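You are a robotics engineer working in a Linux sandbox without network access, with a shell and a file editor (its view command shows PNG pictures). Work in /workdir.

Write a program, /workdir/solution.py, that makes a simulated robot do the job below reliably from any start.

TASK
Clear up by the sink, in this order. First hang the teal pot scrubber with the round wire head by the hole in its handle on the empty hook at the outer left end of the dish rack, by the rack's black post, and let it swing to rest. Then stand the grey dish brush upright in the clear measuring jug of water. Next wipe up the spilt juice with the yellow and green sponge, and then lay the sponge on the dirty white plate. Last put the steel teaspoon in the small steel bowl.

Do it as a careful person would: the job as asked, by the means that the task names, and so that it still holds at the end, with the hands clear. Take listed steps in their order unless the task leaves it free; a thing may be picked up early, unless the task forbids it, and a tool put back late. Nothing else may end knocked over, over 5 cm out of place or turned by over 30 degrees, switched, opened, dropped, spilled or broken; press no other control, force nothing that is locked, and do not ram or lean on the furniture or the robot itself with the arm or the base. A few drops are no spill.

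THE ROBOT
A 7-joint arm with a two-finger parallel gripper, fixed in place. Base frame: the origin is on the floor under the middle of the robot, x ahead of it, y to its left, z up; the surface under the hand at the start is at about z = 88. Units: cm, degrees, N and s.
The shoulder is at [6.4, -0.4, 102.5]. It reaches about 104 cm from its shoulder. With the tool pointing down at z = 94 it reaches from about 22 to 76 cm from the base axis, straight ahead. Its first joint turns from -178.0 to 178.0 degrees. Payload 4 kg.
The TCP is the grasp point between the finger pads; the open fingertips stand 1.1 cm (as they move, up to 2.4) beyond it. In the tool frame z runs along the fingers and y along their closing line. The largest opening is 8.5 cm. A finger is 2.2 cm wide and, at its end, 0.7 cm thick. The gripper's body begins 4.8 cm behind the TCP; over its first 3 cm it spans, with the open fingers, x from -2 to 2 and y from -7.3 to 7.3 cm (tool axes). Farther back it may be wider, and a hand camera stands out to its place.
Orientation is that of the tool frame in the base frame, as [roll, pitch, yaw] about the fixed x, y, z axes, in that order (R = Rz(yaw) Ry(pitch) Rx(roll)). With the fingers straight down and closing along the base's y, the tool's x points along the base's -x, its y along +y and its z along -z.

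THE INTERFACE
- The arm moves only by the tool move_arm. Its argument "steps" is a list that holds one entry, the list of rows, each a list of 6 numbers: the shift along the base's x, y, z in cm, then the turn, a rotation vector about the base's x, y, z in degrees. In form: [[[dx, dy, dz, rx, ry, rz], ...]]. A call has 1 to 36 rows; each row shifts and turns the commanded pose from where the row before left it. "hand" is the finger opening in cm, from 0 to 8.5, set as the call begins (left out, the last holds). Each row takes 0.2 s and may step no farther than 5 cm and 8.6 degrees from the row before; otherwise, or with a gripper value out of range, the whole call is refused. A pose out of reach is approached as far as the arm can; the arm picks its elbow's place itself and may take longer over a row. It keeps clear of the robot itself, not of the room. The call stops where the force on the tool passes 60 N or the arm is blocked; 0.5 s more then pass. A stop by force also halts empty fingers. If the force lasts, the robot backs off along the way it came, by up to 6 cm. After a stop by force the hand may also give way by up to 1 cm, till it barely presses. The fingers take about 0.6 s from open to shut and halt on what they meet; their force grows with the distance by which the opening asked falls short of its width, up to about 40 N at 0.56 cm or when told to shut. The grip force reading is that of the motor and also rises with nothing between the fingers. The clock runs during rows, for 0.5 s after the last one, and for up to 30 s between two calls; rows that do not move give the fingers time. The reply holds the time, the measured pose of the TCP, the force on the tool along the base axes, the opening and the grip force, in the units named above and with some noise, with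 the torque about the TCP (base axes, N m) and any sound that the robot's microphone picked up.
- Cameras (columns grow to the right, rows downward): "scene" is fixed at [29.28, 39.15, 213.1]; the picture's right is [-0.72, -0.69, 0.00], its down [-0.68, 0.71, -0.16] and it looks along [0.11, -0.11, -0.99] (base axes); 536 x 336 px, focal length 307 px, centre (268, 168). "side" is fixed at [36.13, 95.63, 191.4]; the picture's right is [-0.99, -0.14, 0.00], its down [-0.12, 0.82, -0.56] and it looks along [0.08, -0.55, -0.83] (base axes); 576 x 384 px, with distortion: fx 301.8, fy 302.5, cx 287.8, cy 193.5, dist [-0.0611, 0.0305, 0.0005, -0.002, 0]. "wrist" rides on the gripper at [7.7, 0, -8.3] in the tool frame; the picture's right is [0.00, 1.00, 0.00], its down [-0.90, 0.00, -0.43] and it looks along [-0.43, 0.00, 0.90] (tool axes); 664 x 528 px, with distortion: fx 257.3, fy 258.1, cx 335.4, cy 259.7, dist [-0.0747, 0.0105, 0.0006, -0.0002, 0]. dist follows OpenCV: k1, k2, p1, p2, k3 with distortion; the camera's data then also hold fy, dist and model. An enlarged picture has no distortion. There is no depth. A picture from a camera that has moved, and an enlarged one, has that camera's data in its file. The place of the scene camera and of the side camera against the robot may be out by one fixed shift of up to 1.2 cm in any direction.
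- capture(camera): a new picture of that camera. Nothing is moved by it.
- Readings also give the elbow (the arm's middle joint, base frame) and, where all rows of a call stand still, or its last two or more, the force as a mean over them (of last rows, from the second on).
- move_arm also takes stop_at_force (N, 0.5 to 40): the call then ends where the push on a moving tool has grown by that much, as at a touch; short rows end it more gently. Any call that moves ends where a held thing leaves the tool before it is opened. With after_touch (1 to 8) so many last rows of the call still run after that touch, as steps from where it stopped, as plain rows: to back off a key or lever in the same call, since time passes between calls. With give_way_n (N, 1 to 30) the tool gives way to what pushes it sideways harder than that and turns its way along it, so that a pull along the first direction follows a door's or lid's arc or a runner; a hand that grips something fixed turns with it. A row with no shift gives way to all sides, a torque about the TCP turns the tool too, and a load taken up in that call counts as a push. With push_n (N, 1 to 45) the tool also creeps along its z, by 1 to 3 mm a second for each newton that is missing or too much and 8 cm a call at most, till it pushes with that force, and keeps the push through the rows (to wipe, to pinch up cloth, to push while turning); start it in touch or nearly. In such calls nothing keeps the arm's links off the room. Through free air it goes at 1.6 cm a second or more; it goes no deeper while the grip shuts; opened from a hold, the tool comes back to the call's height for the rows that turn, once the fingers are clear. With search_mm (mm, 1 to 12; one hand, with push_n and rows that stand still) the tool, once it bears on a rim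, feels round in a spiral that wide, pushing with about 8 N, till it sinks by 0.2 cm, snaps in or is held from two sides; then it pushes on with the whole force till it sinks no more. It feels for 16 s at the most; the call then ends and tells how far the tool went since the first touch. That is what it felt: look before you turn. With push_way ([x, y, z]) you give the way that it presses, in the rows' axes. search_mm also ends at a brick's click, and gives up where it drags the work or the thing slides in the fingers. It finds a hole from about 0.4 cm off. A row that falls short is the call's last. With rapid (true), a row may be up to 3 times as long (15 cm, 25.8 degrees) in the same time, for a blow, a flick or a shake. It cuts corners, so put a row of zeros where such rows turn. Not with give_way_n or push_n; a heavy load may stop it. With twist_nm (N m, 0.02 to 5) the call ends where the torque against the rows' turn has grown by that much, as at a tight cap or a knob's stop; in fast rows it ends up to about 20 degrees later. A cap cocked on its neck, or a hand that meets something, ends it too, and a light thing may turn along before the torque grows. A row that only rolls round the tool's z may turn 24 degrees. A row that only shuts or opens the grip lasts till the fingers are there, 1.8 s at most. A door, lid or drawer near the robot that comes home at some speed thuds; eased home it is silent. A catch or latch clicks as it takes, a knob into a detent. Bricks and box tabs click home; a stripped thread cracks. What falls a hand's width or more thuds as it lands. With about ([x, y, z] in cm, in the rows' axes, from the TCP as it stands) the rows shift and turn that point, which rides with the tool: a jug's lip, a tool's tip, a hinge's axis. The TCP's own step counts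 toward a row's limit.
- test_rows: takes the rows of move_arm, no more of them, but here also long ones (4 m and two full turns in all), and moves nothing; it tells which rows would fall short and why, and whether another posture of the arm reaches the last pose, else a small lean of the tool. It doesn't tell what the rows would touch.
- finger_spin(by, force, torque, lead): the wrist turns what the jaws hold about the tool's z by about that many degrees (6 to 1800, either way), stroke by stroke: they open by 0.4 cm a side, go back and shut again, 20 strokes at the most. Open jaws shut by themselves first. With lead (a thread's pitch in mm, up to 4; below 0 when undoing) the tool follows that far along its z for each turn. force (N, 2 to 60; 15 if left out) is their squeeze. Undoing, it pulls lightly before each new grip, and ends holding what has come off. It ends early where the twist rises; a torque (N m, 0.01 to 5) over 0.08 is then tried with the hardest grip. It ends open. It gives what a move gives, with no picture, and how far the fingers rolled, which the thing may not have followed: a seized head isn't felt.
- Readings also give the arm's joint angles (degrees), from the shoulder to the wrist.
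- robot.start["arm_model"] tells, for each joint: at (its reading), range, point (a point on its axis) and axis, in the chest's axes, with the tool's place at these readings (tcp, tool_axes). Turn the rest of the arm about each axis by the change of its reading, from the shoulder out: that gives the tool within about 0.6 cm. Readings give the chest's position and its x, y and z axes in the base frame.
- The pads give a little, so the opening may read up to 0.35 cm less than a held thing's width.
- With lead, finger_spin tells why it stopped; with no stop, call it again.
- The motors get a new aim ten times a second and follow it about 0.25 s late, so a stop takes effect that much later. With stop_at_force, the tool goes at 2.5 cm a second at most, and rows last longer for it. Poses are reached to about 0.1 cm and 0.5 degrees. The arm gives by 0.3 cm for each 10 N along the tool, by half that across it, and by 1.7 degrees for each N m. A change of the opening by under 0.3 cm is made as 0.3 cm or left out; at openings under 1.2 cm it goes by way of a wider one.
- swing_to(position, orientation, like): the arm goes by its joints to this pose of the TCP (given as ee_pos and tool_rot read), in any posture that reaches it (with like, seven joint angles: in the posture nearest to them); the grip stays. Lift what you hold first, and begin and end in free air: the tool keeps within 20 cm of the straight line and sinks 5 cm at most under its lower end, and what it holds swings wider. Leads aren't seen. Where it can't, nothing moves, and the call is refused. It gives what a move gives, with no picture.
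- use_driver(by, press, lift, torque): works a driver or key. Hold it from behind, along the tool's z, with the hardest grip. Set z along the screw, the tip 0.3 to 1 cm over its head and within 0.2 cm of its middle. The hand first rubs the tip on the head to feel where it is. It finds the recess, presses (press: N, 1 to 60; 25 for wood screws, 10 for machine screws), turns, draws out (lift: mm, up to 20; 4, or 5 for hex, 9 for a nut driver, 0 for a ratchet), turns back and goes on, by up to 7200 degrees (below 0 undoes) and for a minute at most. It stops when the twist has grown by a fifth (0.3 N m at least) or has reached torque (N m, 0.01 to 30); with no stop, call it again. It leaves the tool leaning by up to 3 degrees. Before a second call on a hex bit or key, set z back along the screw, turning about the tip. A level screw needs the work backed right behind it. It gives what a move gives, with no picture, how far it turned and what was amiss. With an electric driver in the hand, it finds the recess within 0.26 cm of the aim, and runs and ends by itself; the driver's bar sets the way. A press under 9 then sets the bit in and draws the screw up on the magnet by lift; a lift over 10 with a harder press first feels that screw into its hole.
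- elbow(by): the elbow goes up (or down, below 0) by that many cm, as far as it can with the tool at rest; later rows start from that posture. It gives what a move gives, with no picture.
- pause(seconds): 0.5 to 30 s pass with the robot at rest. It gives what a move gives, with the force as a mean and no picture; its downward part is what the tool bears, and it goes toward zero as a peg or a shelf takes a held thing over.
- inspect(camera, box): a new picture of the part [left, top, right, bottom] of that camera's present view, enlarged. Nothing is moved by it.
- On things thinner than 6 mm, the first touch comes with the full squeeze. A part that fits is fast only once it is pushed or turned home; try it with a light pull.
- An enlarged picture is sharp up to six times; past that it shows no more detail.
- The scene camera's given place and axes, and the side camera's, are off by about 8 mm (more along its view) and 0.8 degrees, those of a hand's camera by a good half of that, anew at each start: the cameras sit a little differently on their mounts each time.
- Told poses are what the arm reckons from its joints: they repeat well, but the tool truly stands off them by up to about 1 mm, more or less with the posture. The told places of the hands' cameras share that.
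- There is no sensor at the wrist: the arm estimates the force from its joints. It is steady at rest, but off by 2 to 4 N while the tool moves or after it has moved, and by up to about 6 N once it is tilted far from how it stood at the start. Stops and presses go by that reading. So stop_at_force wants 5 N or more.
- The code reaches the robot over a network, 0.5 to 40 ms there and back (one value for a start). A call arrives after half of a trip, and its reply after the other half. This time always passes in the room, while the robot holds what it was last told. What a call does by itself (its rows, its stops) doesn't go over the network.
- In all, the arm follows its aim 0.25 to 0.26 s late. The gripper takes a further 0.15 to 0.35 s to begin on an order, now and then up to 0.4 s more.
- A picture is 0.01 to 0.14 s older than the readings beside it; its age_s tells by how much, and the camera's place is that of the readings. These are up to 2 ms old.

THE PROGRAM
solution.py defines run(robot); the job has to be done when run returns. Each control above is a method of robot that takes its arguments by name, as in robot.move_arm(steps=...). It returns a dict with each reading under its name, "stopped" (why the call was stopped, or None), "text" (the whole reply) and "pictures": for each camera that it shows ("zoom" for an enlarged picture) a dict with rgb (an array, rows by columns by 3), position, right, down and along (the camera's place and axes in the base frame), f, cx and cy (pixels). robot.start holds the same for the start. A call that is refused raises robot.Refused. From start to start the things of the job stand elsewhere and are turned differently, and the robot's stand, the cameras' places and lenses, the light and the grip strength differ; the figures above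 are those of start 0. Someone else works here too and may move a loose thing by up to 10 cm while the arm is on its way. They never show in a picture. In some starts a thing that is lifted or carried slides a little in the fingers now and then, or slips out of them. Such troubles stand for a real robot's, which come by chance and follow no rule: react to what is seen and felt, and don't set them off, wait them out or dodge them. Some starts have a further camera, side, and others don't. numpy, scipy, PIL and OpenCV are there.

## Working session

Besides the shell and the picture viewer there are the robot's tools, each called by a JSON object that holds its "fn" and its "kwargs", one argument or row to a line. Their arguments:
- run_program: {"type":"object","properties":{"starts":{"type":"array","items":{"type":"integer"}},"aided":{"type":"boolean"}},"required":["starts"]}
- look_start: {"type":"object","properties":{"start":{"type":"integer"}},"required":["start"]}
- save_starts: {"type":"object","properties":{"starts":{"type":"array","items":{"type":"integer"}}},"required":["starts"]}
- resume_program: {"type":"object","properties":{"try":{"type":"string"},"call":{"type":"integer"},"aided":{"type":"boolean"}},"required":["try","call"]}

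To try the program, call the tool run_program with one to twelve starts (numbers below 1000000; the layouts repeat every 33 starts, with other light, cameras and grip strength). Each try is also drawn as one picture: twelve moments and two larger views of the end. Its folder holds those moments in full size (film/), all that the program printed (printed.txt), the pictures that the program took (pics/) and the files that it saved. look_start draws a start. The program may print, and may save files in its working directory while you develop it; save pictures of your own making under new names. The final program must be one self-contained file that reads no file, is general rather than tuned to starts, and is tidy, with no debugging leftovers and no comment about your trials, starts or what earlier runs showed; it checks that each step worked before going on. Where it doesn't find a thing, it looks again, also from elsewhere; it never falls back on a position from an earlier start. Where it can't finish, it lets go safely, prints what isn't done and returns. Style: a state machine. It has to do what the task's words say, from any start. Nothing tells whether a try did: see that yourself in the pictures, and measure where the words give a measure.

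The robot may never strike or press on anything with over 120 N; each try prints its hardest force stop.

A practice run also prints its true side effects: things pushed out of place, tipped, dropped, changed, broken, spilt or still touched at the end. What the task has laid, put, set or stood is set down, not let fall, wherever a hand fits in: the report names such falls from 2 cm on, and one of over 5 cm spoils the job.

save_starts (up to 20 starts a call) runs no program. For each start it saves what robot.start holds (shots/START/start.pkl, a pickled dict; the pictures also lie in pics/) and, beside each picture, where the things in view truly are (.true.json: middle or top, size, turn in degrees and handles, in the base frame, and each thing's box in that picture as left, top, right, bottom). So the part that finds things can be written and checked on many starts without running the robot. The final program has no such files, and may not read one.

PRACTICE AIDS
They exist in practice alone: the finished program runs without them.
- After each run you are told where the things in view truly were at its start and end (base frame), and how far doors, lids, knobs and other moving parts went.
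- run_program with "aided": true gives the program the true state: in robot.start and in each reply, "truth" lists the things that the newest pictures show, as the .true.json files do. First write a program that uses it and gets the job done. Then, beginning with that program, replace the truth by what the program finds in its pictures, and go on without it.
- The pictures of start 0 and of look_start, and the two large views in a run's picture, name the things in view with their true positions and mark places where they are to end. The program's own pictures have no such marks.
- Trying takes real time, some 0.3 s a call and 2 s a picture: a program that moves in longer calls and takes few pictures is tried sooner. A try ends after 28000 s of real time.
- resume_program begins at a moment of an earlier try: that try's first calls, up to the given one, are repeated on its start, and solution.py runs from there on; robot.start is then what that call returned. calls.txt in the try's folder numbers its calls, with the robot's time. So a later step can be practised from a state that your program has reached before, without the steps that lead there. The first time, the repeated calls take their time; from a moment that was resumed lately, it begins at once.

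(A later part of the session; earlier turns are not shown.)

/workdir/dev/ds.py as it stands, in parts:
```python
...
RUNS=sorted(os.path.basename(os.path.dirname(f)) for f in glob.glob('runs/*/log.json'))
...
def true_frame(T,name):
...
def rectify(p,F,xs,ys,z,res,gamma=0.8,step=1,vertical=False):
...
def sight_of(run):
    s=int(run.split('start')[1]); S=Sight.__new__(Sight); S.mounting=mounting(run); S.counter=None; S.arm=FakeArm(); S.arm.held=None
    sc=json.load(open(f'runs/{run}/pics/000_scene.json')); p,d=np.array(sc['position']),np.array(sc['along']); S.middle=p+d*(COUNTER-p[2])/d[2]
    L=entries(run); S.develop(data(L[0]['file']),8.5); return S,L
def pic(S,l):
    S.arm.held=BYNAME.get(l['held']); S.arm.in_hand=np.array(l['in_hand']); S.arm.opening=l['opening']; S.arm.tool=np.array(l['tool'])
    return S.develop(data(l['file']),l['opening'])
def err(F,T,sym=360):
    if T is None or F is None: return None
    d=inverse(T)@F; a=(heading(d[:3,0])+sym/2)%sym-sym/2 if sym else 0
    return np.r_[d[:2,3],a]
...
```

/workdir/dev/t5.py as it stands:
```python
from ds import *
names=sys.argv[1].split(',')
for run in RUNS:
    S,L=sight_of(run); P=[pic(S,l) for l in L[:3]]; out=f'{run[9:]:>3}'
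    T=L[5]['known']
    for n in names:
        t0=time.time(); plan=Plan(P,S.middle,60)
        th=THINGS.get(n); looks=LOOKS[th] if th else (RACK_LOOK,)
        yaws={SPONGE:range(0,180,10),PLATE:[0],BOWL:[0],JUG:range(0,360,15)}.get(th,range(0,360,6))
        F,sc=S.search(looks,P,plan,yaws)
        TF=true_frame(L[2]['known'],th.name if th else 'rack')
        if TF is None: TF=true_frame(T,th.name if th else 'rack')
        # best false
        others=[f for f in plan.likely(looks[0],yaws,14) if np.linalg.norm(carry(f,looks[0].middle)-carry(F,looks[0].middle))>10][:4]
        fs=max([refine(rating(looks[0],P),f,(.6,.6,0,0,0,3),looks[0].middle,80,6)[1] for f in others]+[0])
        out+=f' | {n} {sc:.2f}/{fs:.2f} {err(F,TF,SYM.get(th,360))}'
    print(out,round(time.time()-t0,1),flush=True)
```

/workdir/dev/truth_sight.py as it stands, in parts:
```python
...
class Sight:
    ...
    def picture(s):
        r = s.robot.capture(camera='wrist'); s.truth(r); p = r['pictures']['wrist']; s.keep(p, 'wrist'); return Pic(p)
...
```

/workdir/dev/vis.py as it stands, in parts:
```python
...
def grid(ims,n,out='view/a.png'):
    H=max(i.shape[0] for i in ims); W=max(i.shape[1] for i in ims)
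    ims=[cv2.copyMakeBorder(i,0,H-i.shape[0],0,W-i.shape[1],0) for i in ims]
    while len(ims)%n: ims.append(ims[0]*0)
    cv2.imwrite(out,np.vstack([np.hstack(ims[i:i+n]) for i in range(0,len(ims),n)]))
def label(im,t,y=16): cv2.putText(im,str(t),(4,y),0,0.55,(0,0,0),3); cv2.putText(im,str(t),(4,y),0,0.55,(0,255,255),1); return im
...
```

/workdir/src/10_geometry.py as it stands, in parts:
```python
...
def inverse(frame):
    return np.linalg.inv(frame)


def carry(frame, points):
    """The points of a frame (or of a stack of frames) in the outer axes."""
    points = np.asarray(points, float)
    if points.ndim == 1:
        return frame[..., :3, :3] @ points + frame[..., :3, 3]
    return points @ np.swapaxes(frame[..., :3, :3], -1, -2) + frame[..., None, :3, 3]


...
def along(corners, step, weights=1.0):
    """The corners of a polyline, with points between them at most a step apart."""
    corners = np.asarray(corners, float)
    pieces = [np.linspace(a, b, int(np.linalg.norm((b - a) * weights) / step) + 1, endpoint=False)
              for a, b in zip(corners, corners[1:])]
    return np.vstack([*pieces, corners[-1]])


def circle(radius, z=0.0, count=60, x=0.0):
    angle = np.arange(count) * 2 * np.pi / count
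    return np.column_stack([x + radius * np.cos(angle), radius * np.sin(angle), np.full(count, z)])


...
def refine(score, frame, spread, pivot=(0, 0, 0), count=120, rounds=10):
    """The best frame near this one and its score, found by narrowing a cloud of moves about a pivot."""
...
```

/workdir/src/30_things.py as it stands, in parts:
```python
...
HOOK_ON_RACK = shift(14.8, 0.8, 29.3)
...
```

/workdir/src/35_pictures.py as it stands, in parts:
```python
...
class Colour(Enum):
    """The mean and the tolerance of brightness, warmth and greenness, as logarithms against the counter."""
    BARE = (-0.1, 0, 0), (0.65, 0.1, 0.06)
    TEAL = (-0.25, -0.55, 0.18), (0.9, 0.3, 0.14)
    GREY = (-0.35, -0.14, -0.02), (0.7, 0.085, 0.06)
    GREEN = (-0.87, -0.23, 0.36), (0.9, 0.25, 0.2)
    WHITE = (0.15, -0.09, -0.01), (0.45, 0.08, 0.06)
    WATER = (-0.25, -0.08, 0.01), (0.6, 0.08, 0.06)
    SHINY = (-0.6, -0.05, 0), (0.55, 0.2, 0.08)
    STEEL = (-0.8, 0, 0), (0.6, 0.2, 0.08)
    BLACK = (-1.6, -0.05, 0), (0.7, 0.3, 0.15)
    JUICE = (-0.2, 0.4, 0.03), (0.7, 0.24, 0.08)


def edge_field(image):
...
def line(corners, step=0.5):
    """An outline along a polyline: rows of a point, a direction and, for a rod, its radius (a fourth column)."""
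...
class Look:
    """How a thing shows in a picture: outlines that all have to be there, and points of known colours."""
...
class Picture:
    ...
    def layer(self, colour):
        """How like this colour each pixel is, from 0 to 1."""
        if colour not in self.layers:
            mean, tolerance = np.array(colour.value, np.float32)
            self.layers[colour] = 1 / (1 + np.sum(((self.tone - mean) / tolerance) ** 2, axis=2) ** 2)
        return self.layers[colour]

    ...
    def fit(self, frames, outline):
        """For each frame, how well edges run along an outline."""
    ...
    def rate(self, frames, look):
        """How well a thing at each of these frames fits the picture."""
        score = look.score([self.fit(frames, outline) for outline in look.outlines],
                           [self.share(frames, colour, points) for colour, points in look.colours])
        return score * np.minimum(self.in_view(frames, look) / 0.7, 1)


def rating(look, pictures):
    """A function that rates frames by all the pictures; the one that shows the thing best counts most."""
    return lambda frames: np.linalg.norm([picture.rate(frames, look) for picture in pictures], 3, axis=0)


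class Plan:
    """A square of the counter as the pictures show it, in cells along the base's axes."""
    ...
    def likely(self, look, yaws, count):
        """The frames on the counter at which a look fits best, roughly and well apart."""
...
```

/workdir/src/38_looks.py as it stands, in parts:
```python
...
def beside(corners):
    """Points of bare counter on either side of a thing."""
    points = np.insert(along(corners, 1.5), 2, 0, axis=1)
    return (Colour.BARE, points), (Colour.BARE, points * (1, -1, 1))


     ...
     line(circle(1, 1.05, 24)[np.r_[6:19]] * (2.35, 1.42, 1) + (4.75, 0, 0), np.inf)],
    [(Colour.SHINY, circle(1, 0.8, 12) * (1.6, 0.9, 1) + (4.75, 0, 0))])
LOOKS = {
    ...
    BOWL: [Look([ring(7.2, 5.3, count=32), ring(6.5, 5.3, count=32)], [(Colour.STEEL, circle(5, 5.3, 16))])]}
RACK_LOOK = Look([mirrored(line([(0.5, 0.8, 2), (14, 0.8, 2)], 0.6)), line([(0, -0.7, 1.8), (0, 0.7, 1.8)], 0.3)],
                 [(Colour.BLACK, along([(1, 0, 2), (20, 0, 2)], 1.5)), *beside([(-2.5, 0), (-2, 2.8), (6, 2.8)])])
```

View /workdir/view/a.png

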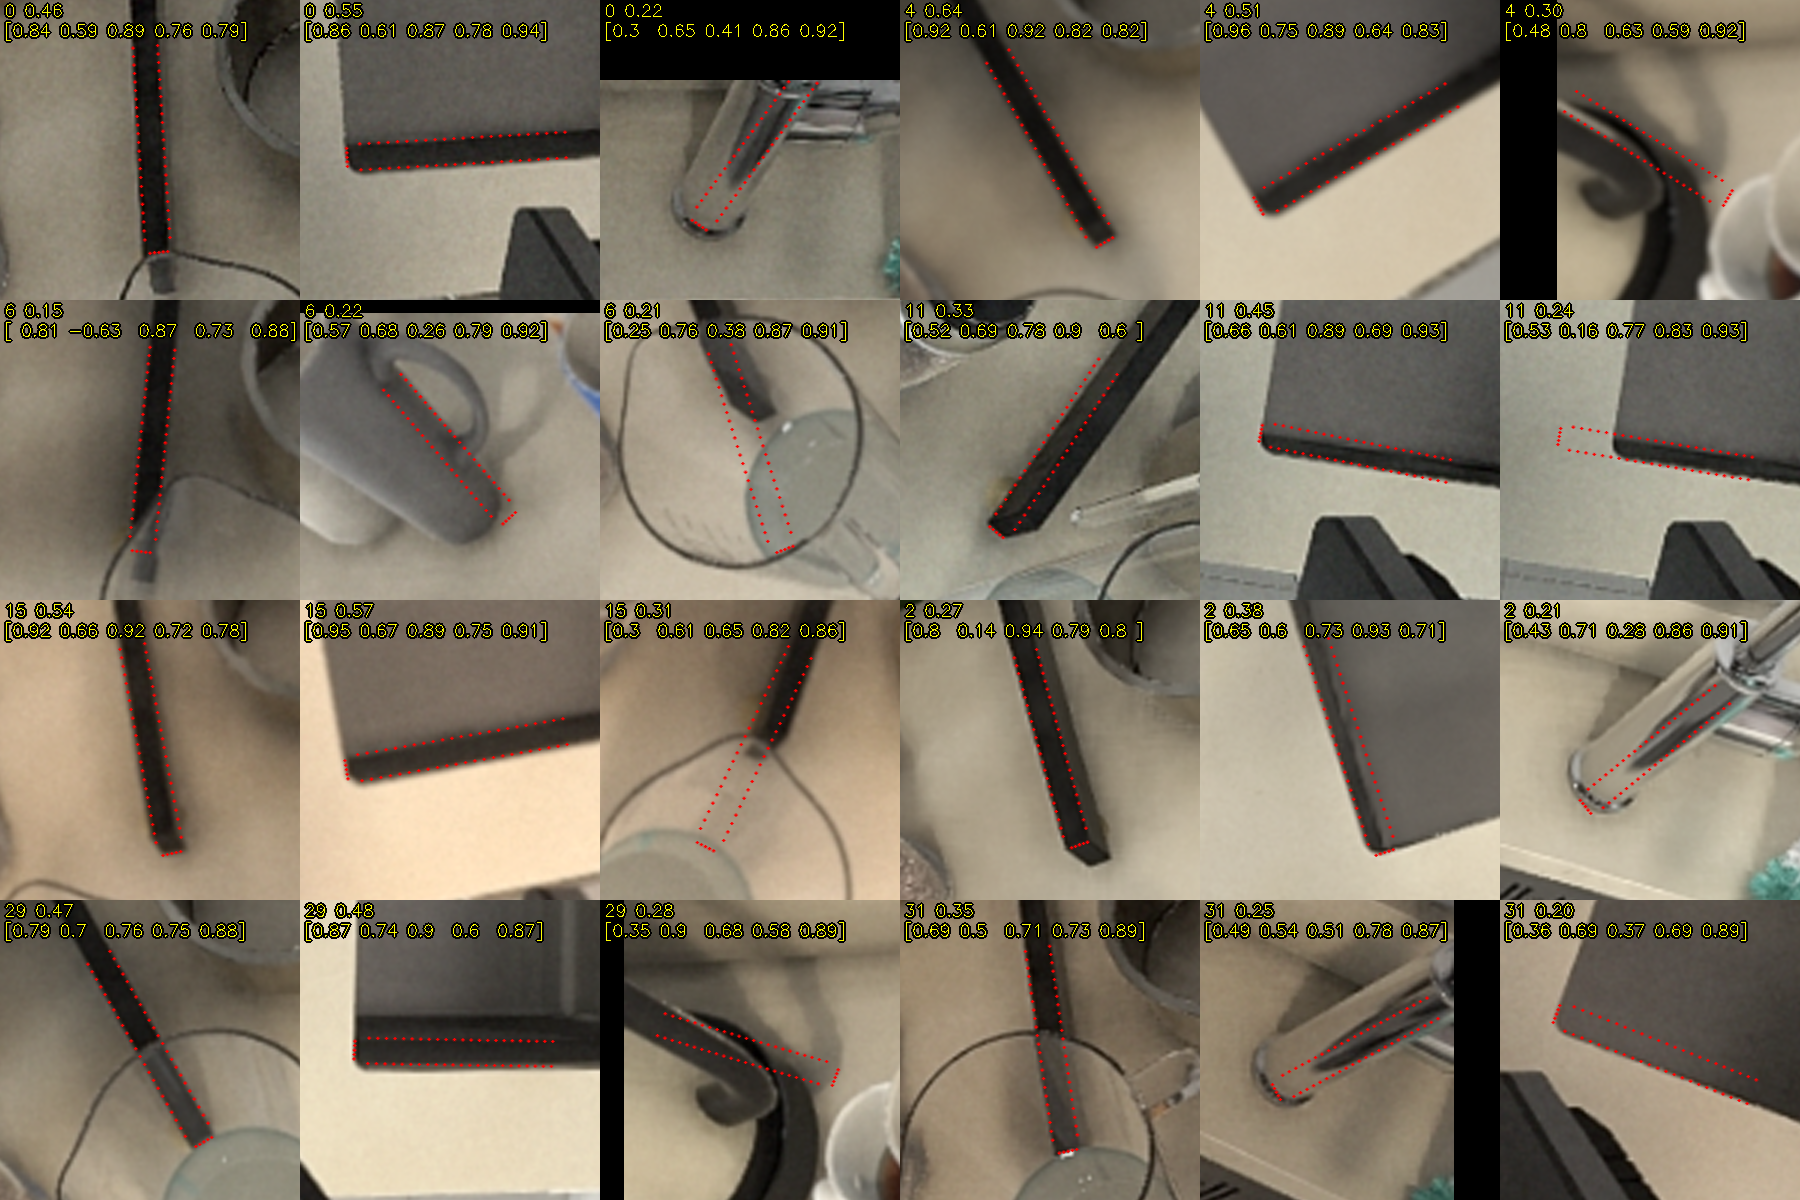

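```bash
cd /workdir/dev; cat > t8.py <<'E'
from ds import *
ims=[]
for run in ('018_start2','018_start20','018_start11'):
    S,L=sight_of(run); TF=true_frame(L[5]['known'],'rack')
    for l in L[:3]+[l for l in L if l['stack'][1]=='is_in_vessel' and l['step'].startswith('put')][:1]:
        p=pic(S,l)
        ims.append(label(rectify(p,TF,(-6,30),(-1,25),0.0,0.075,step=2,vertical=True),f"{run} {carry(inverse(TF),p.place).round()}",30))
grid(ims,4)
E
python t8.py
```

```text
(no output)
```

View /workdir/view/a.png

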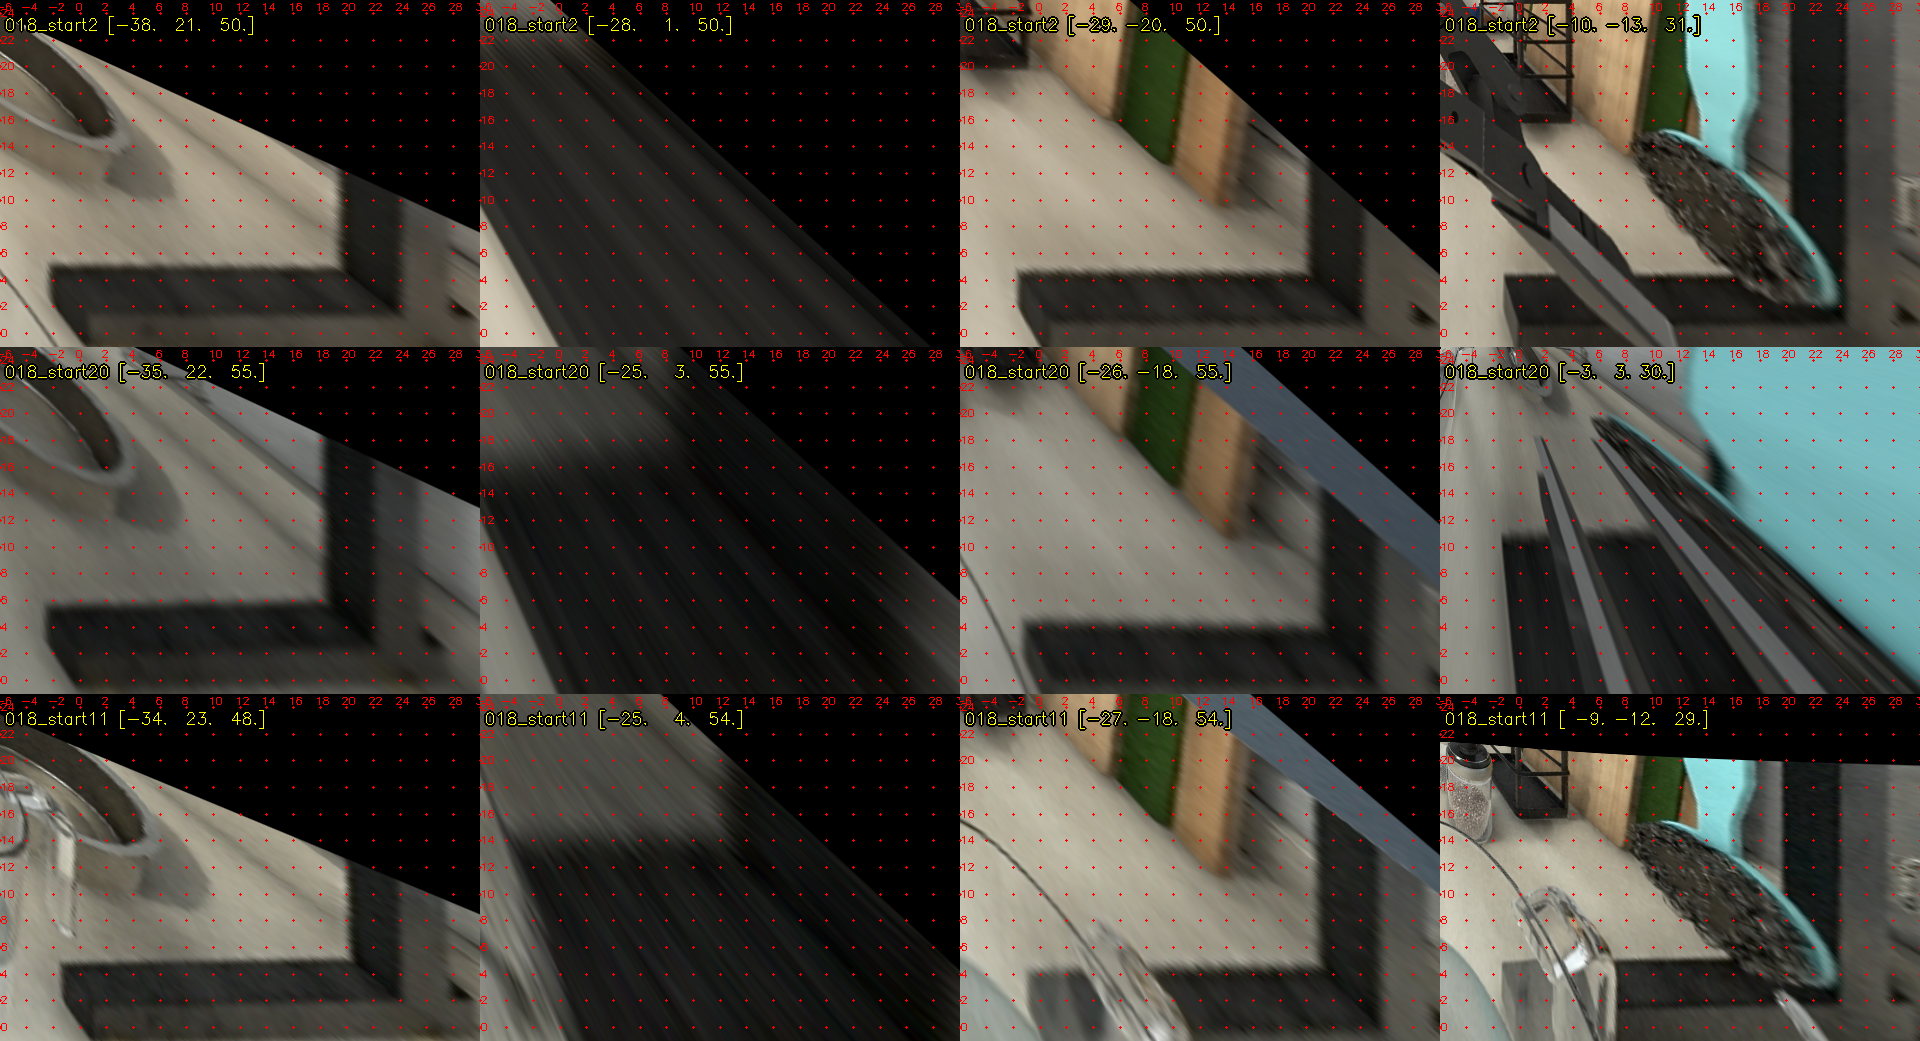

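```bash
cd /workdir && python - <<'E'
s=open('src/38_looks.py').read()
a=s.index('RACK_LOOK')
s=s[:a]+'''FOOT = Look([line([(0, 0, 1.7, 1.05), (20, 0, 1.7, 1.05)], 0.8)],
            [(Colour.BLACK, along([(0, 0, 2), (21, 0, 2)], 1.5)), *beside([(-4, 0), (-3, 3), (18, 3)])])
RACK = Look([*FOOT.outlines, line([(22.5, 0, 5, 0.9), (22.5, 0, 15, 0.9)], 0.8)],
            [*FOOT.colours, (Colour.BLACK, along([(22.5, 0, 4), (22.5, 0, 15)], 1))])
'''
open('src/38_looks.py','w').write(s)
s=open('src/40_sight.py').read()
s+='''
    def rack(self, pictures):
        """The frame of the dish rack, from its black foot and post; None if they are not seen."""
        frame, score = max((refine(rating(RACK, pictures, 1), frame, (2, 0.6, 0, 0, 0, 3), (10, 0, 0), 200)
                            for frame in Plan(pictures, self.middle, 60).likely(FOOT, range(0, 360, 6), 8)),
                           key=lambda fit: fit[1])
        self.score = score
        return frame if score > 0.3 else None
'''
open('src/40_sight.py','w').write(s)
s=open('src/35_pictures.py').read()
s=s.replace('''def rating(look, pictures):
    """A function that rates frames by all the pictures; the one that shows the thing best counts most."""
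    return lambda frames: np.linalg.norm([picture.rate(frames, look) for picture in pictures], 3, axis=0)''','''def rating(look, pictures, power=3):
    """A function that rates frames by all the pictures; with a high power, the best of them counts most."""
    return lambda frames: np.linalg.norm([picture.rate(frames, look) for picture in pictures], power, axis=0)''')
open('src/35_pictures.py','w').write(s)
E
cd dev; cat > t9.py <<'E'
from ds import *
for run in RUNS:
    S,L=sight_of(run); P=[pic(S,l) for l in L[:3]]; TF=true_frame(L[5]['known'],'rack'); t0=time.time()
    F=S.rack(P); dt=time.time()-t0
    fits=[refine(rating(RACK,P,1),f,(2,.6,0,0,0,3),(10,0,0),200) for f in Plan(P,S.middle,60).likely(FOOT,range(0,360,6),12)]
    fs=max([s for f,s in fits if abs(err(f,TF)[2])>20 or np.abs(err(f,TF)[:2]).max()>10]+[0])
    print(run,round(S.score,2),round(fs,2),err(F,TF),F is not None and err(F@HOOK_ON_RACK,TF@HOOK_ON_RACK),round(dt,1))
E
(python t9.py > /tmp/a.txt 2>&1 &  python t7.py spoon 4,18,29,15,7,19,0,24; wait); cat /tmp/a.txt
```

```text
017_start0 0.79 0.3 [-0.92  0.07  0.29] [-0.92  0.14  0.29] 1.6
017_start4 0.91 0.41 [ 0.02 -0.8  -0.22] [ 0.02 -0.86 -0.22] 1.4
017_start6 0.81 0.37 [-0.81  0.03 -0.42] [-0.81 -0.08 -0.42] 1.2
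018_start11 0.82 0.29 [ 0.07  0.2  -1.21] [ 0.08 -0.11 -1.21] 1.3
018_start15 0.82 0.56 [-0.82  0.09  0.84] [-0.84  0.3   0.84] 1.3
018_start18 0.97 0.43 [-0.57 -0.45  0.22] [-0.57 -0.4   0.22] 1.3
018_start19 1.16 0.46 [-1.3   0.2   0.12] [-1.3   0.24  0.12] 1.2
018_start2 0.91 0.38 [-0.46  0.18 -0.52] [-0.45  0.04 -0.52] 1.2
018_start20 1.24 0.47 [-1.   -0.17 -0.82] [-0.99 -0.38 -0.82] 1.2
018_start24 0.79 0.31 [ 0.03  0.2  -0.78] [ 0.04 -0.01 -0.78] 1.2
018_start26 0.86 0.39 [-0.53 -0.06 -0.22] [-0.53 -0.11 -0.22] 1.8
018_start29 0.7 0.4 [ 0.08 -0.2  -0.39] [ 0.09 -0.3  -0.39] 1.7
018_start31 0.44 0.21 [-1.95  0.78 -1.42] [-1.94  0.41 -1.42] 1.9
018_start7 1.25 0.34 [-0.51 -0.16  0.39] [-0.52 -0.06  0.39] 1.8
018_start9 0.7 0.37 [-0.45 -0.16 -0.48] [-0.45 -0.29 -0.48] 1.8
```

View /workdir/view/a.png

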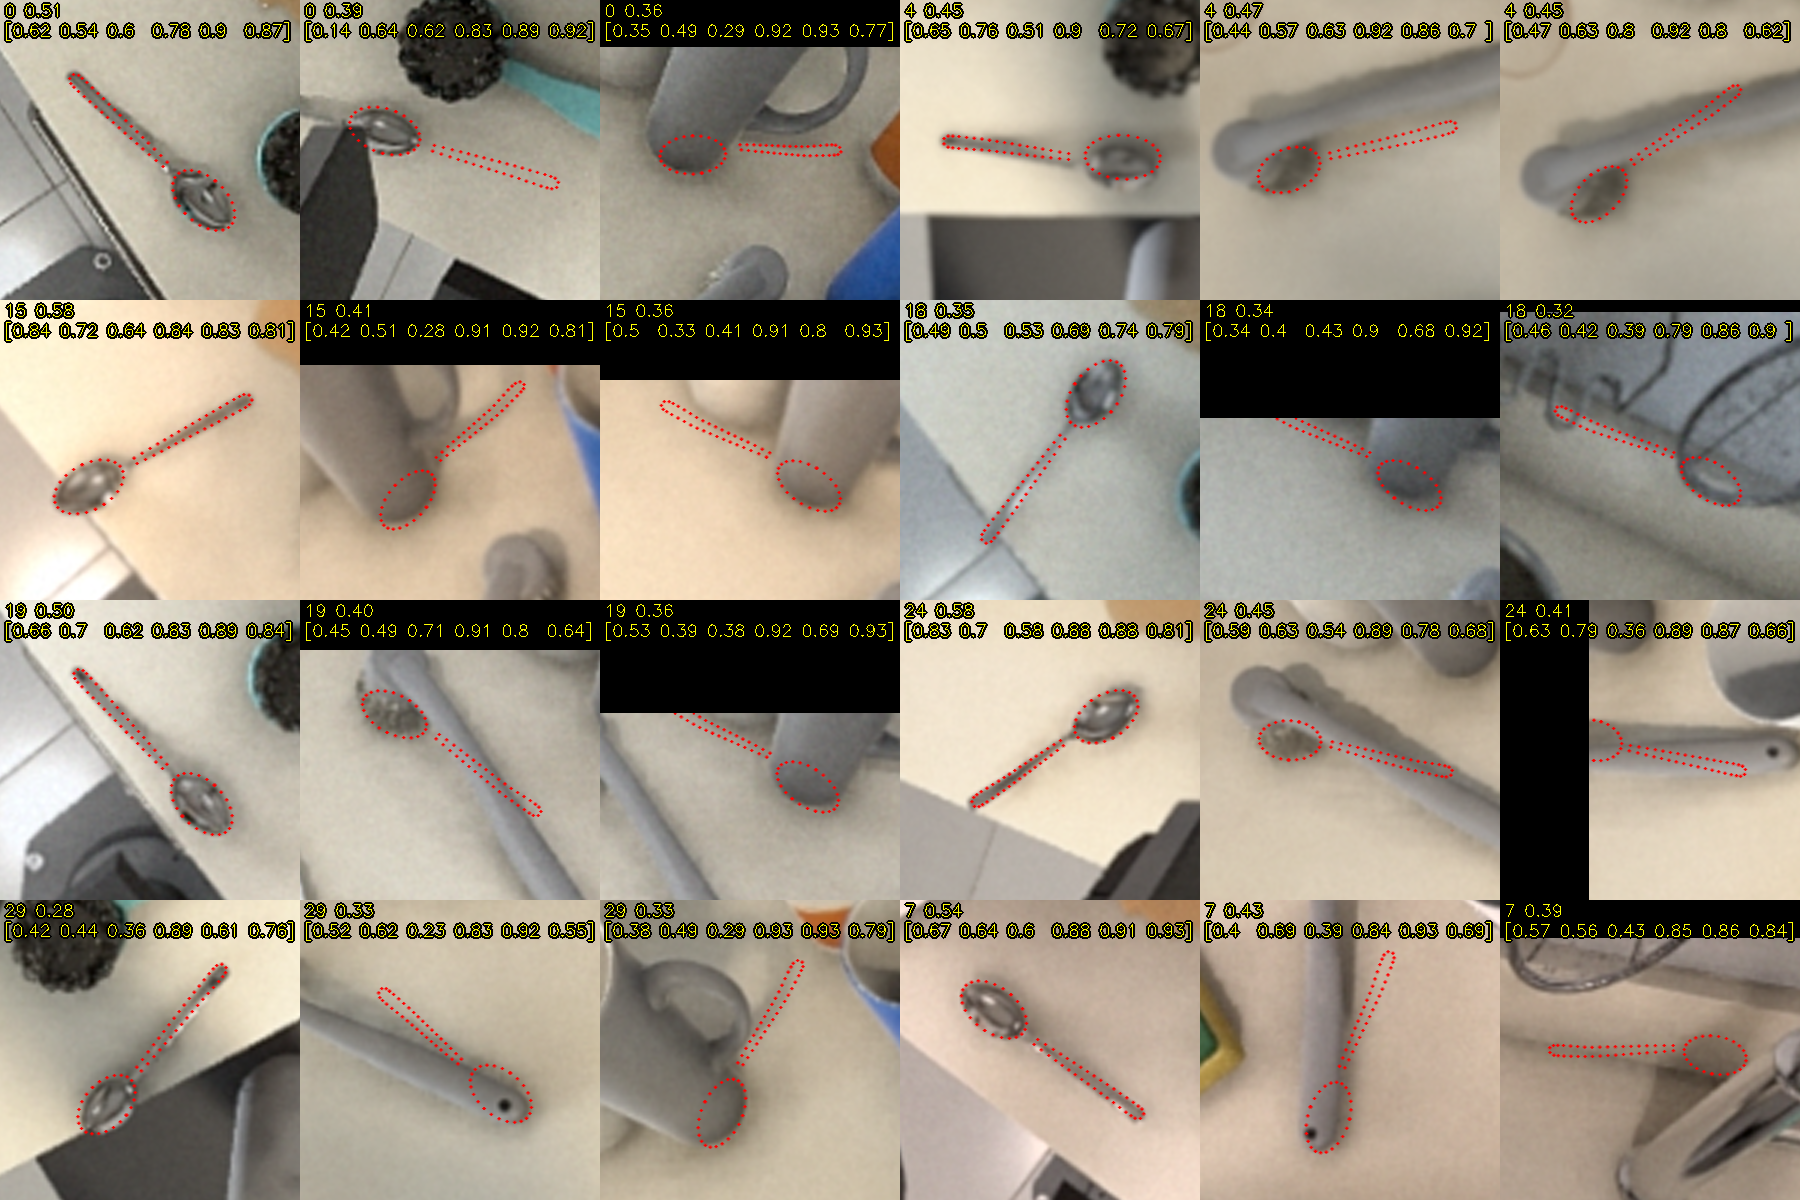

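```bash
cd /workdir && python - <<'E'
s=open('src/38_looks.py').read()
s=s.replace("22.5, 0,","21.9, 0,")
s=s.replace("[(Colour.SHINY, circle(1, 0.8, 12) * (1.6, 0.9, 1) + (4.75, 0, 0))])","[(Colour.THIN, along([(-6.3, 0, 0.1), (-4, 0, 0.27), (-2, 0, 0.62), (1.7, 0, 1.3)], 0.7)),\n     (Colour.THIN, circle(1, 0.8, 12) * (1.6, 0.9, 1) + (4.75, 0, 0))])")
open('src/38_looks.py','w').write(s)
s=open('src/35_pictures.py').read()
s=s.replace("    SHINY = (-0.6, -0.05, 0), (0.55, 0.2, 0.08)\n","")
s=s.replace("(0.7, 0.24, 0.08)\n","(0.7, 0.24, 0.08)\n    THIN = None             # any colour that stands out from what lies round it\n")
s=s.replace('''        if colour not in self.layers:
''','''        if colour is Colour.THIN and colour not in self.layers:
            level = np.clip(180 + 60 * self.tone[..., 0], 0, 255)
            contrast = (level - cv2.medianBlur(level.astype(np.uint8), 31)) ** 2
            self.layers[colour] = contrast / (contrast + 80)
        if colour not in self.layers:
''')
s=s.replace("+ 0.05\n    sharp","+ 0.1\n    sharp")
open('src/35_pictures.py','w').write(s)
E
cd dev; (python t5.py brush,spoon,plate > /tmp/a.txt 2>&1 &  python t7.py spoon 4,18,29,15,7,19,0,24; wait); cat /tmp/a.txt
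```

```text
  0 | brush 0.38/0.12 [-0.14  0.11 -0.01] | spoon 0.40/0.20 [-0.11 -0.09  1.29] | plate 0.83/0.23 [-0.23 -0.27  0.  ] 0.3
  4 | brush 0.63/0.23 [-0.58 -0.9  -0.7 ] | spoon 0.29/0.23 [-0.17  0.7   2.51] | plate 0.57/0.27 [-0.56  0.14  0.  ] 0.3
  6 | brush 0.52/0.17 [-0.61 -0.1  -0.98] | spoon 0.37/0.18 [-0.05 -0.01  0.12] | plate 0.74/0.23 [-0.02 -0.02  0.  ] 0.3
 11 | brush 0.39/0.17 [ 0.53  0.25 -1.09] | spoon 0.33/0.16 [-0.44  0.55  0.48] | plate 0.65/0.26 [-0.77 -0.35  0.  ] 0.3
 15 | brush 0.38/0.14 [-0.16  0.38 -0.5 ] | spoon 0.47/0.22 [ 0.07 -0.29 -0.19] | plate 0.74/0.24 [-0.24  0.34  0.  ] 0.4
 18 | brush 0.35/0.15 [-0.01 -0.27 -0.67] | spoon 0.24/0.23 [ 0.02 -0.1  -1.65] | plate 0.63/0.24 [0.32 0.05 0.  ] 0.3
 19 | brush 0.55/0.26 [-0.33  0.23 -0.33] | spoon 0.34/0.28 [ 0.01 -0.1   1.67] | plate 0.79/0.24 [ 0.11 -0.42  0.  ] 0.3
  2 | brush 0.38/0.20 [-0.15  0.14 -0.15] | spoon 0.35/0.18 [ 0.09 -0.03  0.2 ] | plate 0.75/0.28 [-0.01 -0.25  0.  ] 0.3
 20 | brush 0.43/0.19 [ 0.12 -0.1  -1.01] | spoon 0.46/0.25 [-0.21  0.09 -0.28] | plate 0.84/0.26 [-0.02  0.38  0.  ] 0.4
 24 | brush 0.44/0.15 [ 0.03 -0.53 -2.3 ] | spoon 0.50/0.19 [-0.05  0.53  0.04] | plate 0.73/0.25 [0.33 0.61 0.  ] 0.4
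 26 | brush 0.52/0.16 [-0.93  0.35 -0.71] | spoon 0.51/0.21 [ 0.19 -0.5  -0.55] | plate 0.78/0.25 [-0.65  0.1   0.  ] 0.4
 29 | brush 0.55/0.28 [-0.05 -0.42 -0.03] | spoon 0.17/0.17 [ 19.31 -42.8  135.2 ] | plate 0.61/0.27 [-0.06 -0.27  0.  ] 0.4
 31 | brush 0.48/0.14 [-0.66  0.08 -0.02] | spoon 0.42/0.19 [0.37 0.16 0.55] | plate 0.67/0.23 [ 0.53 -0.14  0.  ] 0.4
  7 | brush 0.57/0.19 [-0.11 -0.25  1.99] | spoon 0.41/0.25 [-0.1  -0.12  0.56] | plate 0.80/0.24 [-0.02  0.15  0.  ] 0.3
  9 | brush 0.39/0.15 [ 0.35 -0.03 -0.65] | spoon 0.52/0.17 [ 0.14  0.22 -0.5 ] | plate 0.73/0.30 [ 0.26 -0.31  0.  ] 0.3
```

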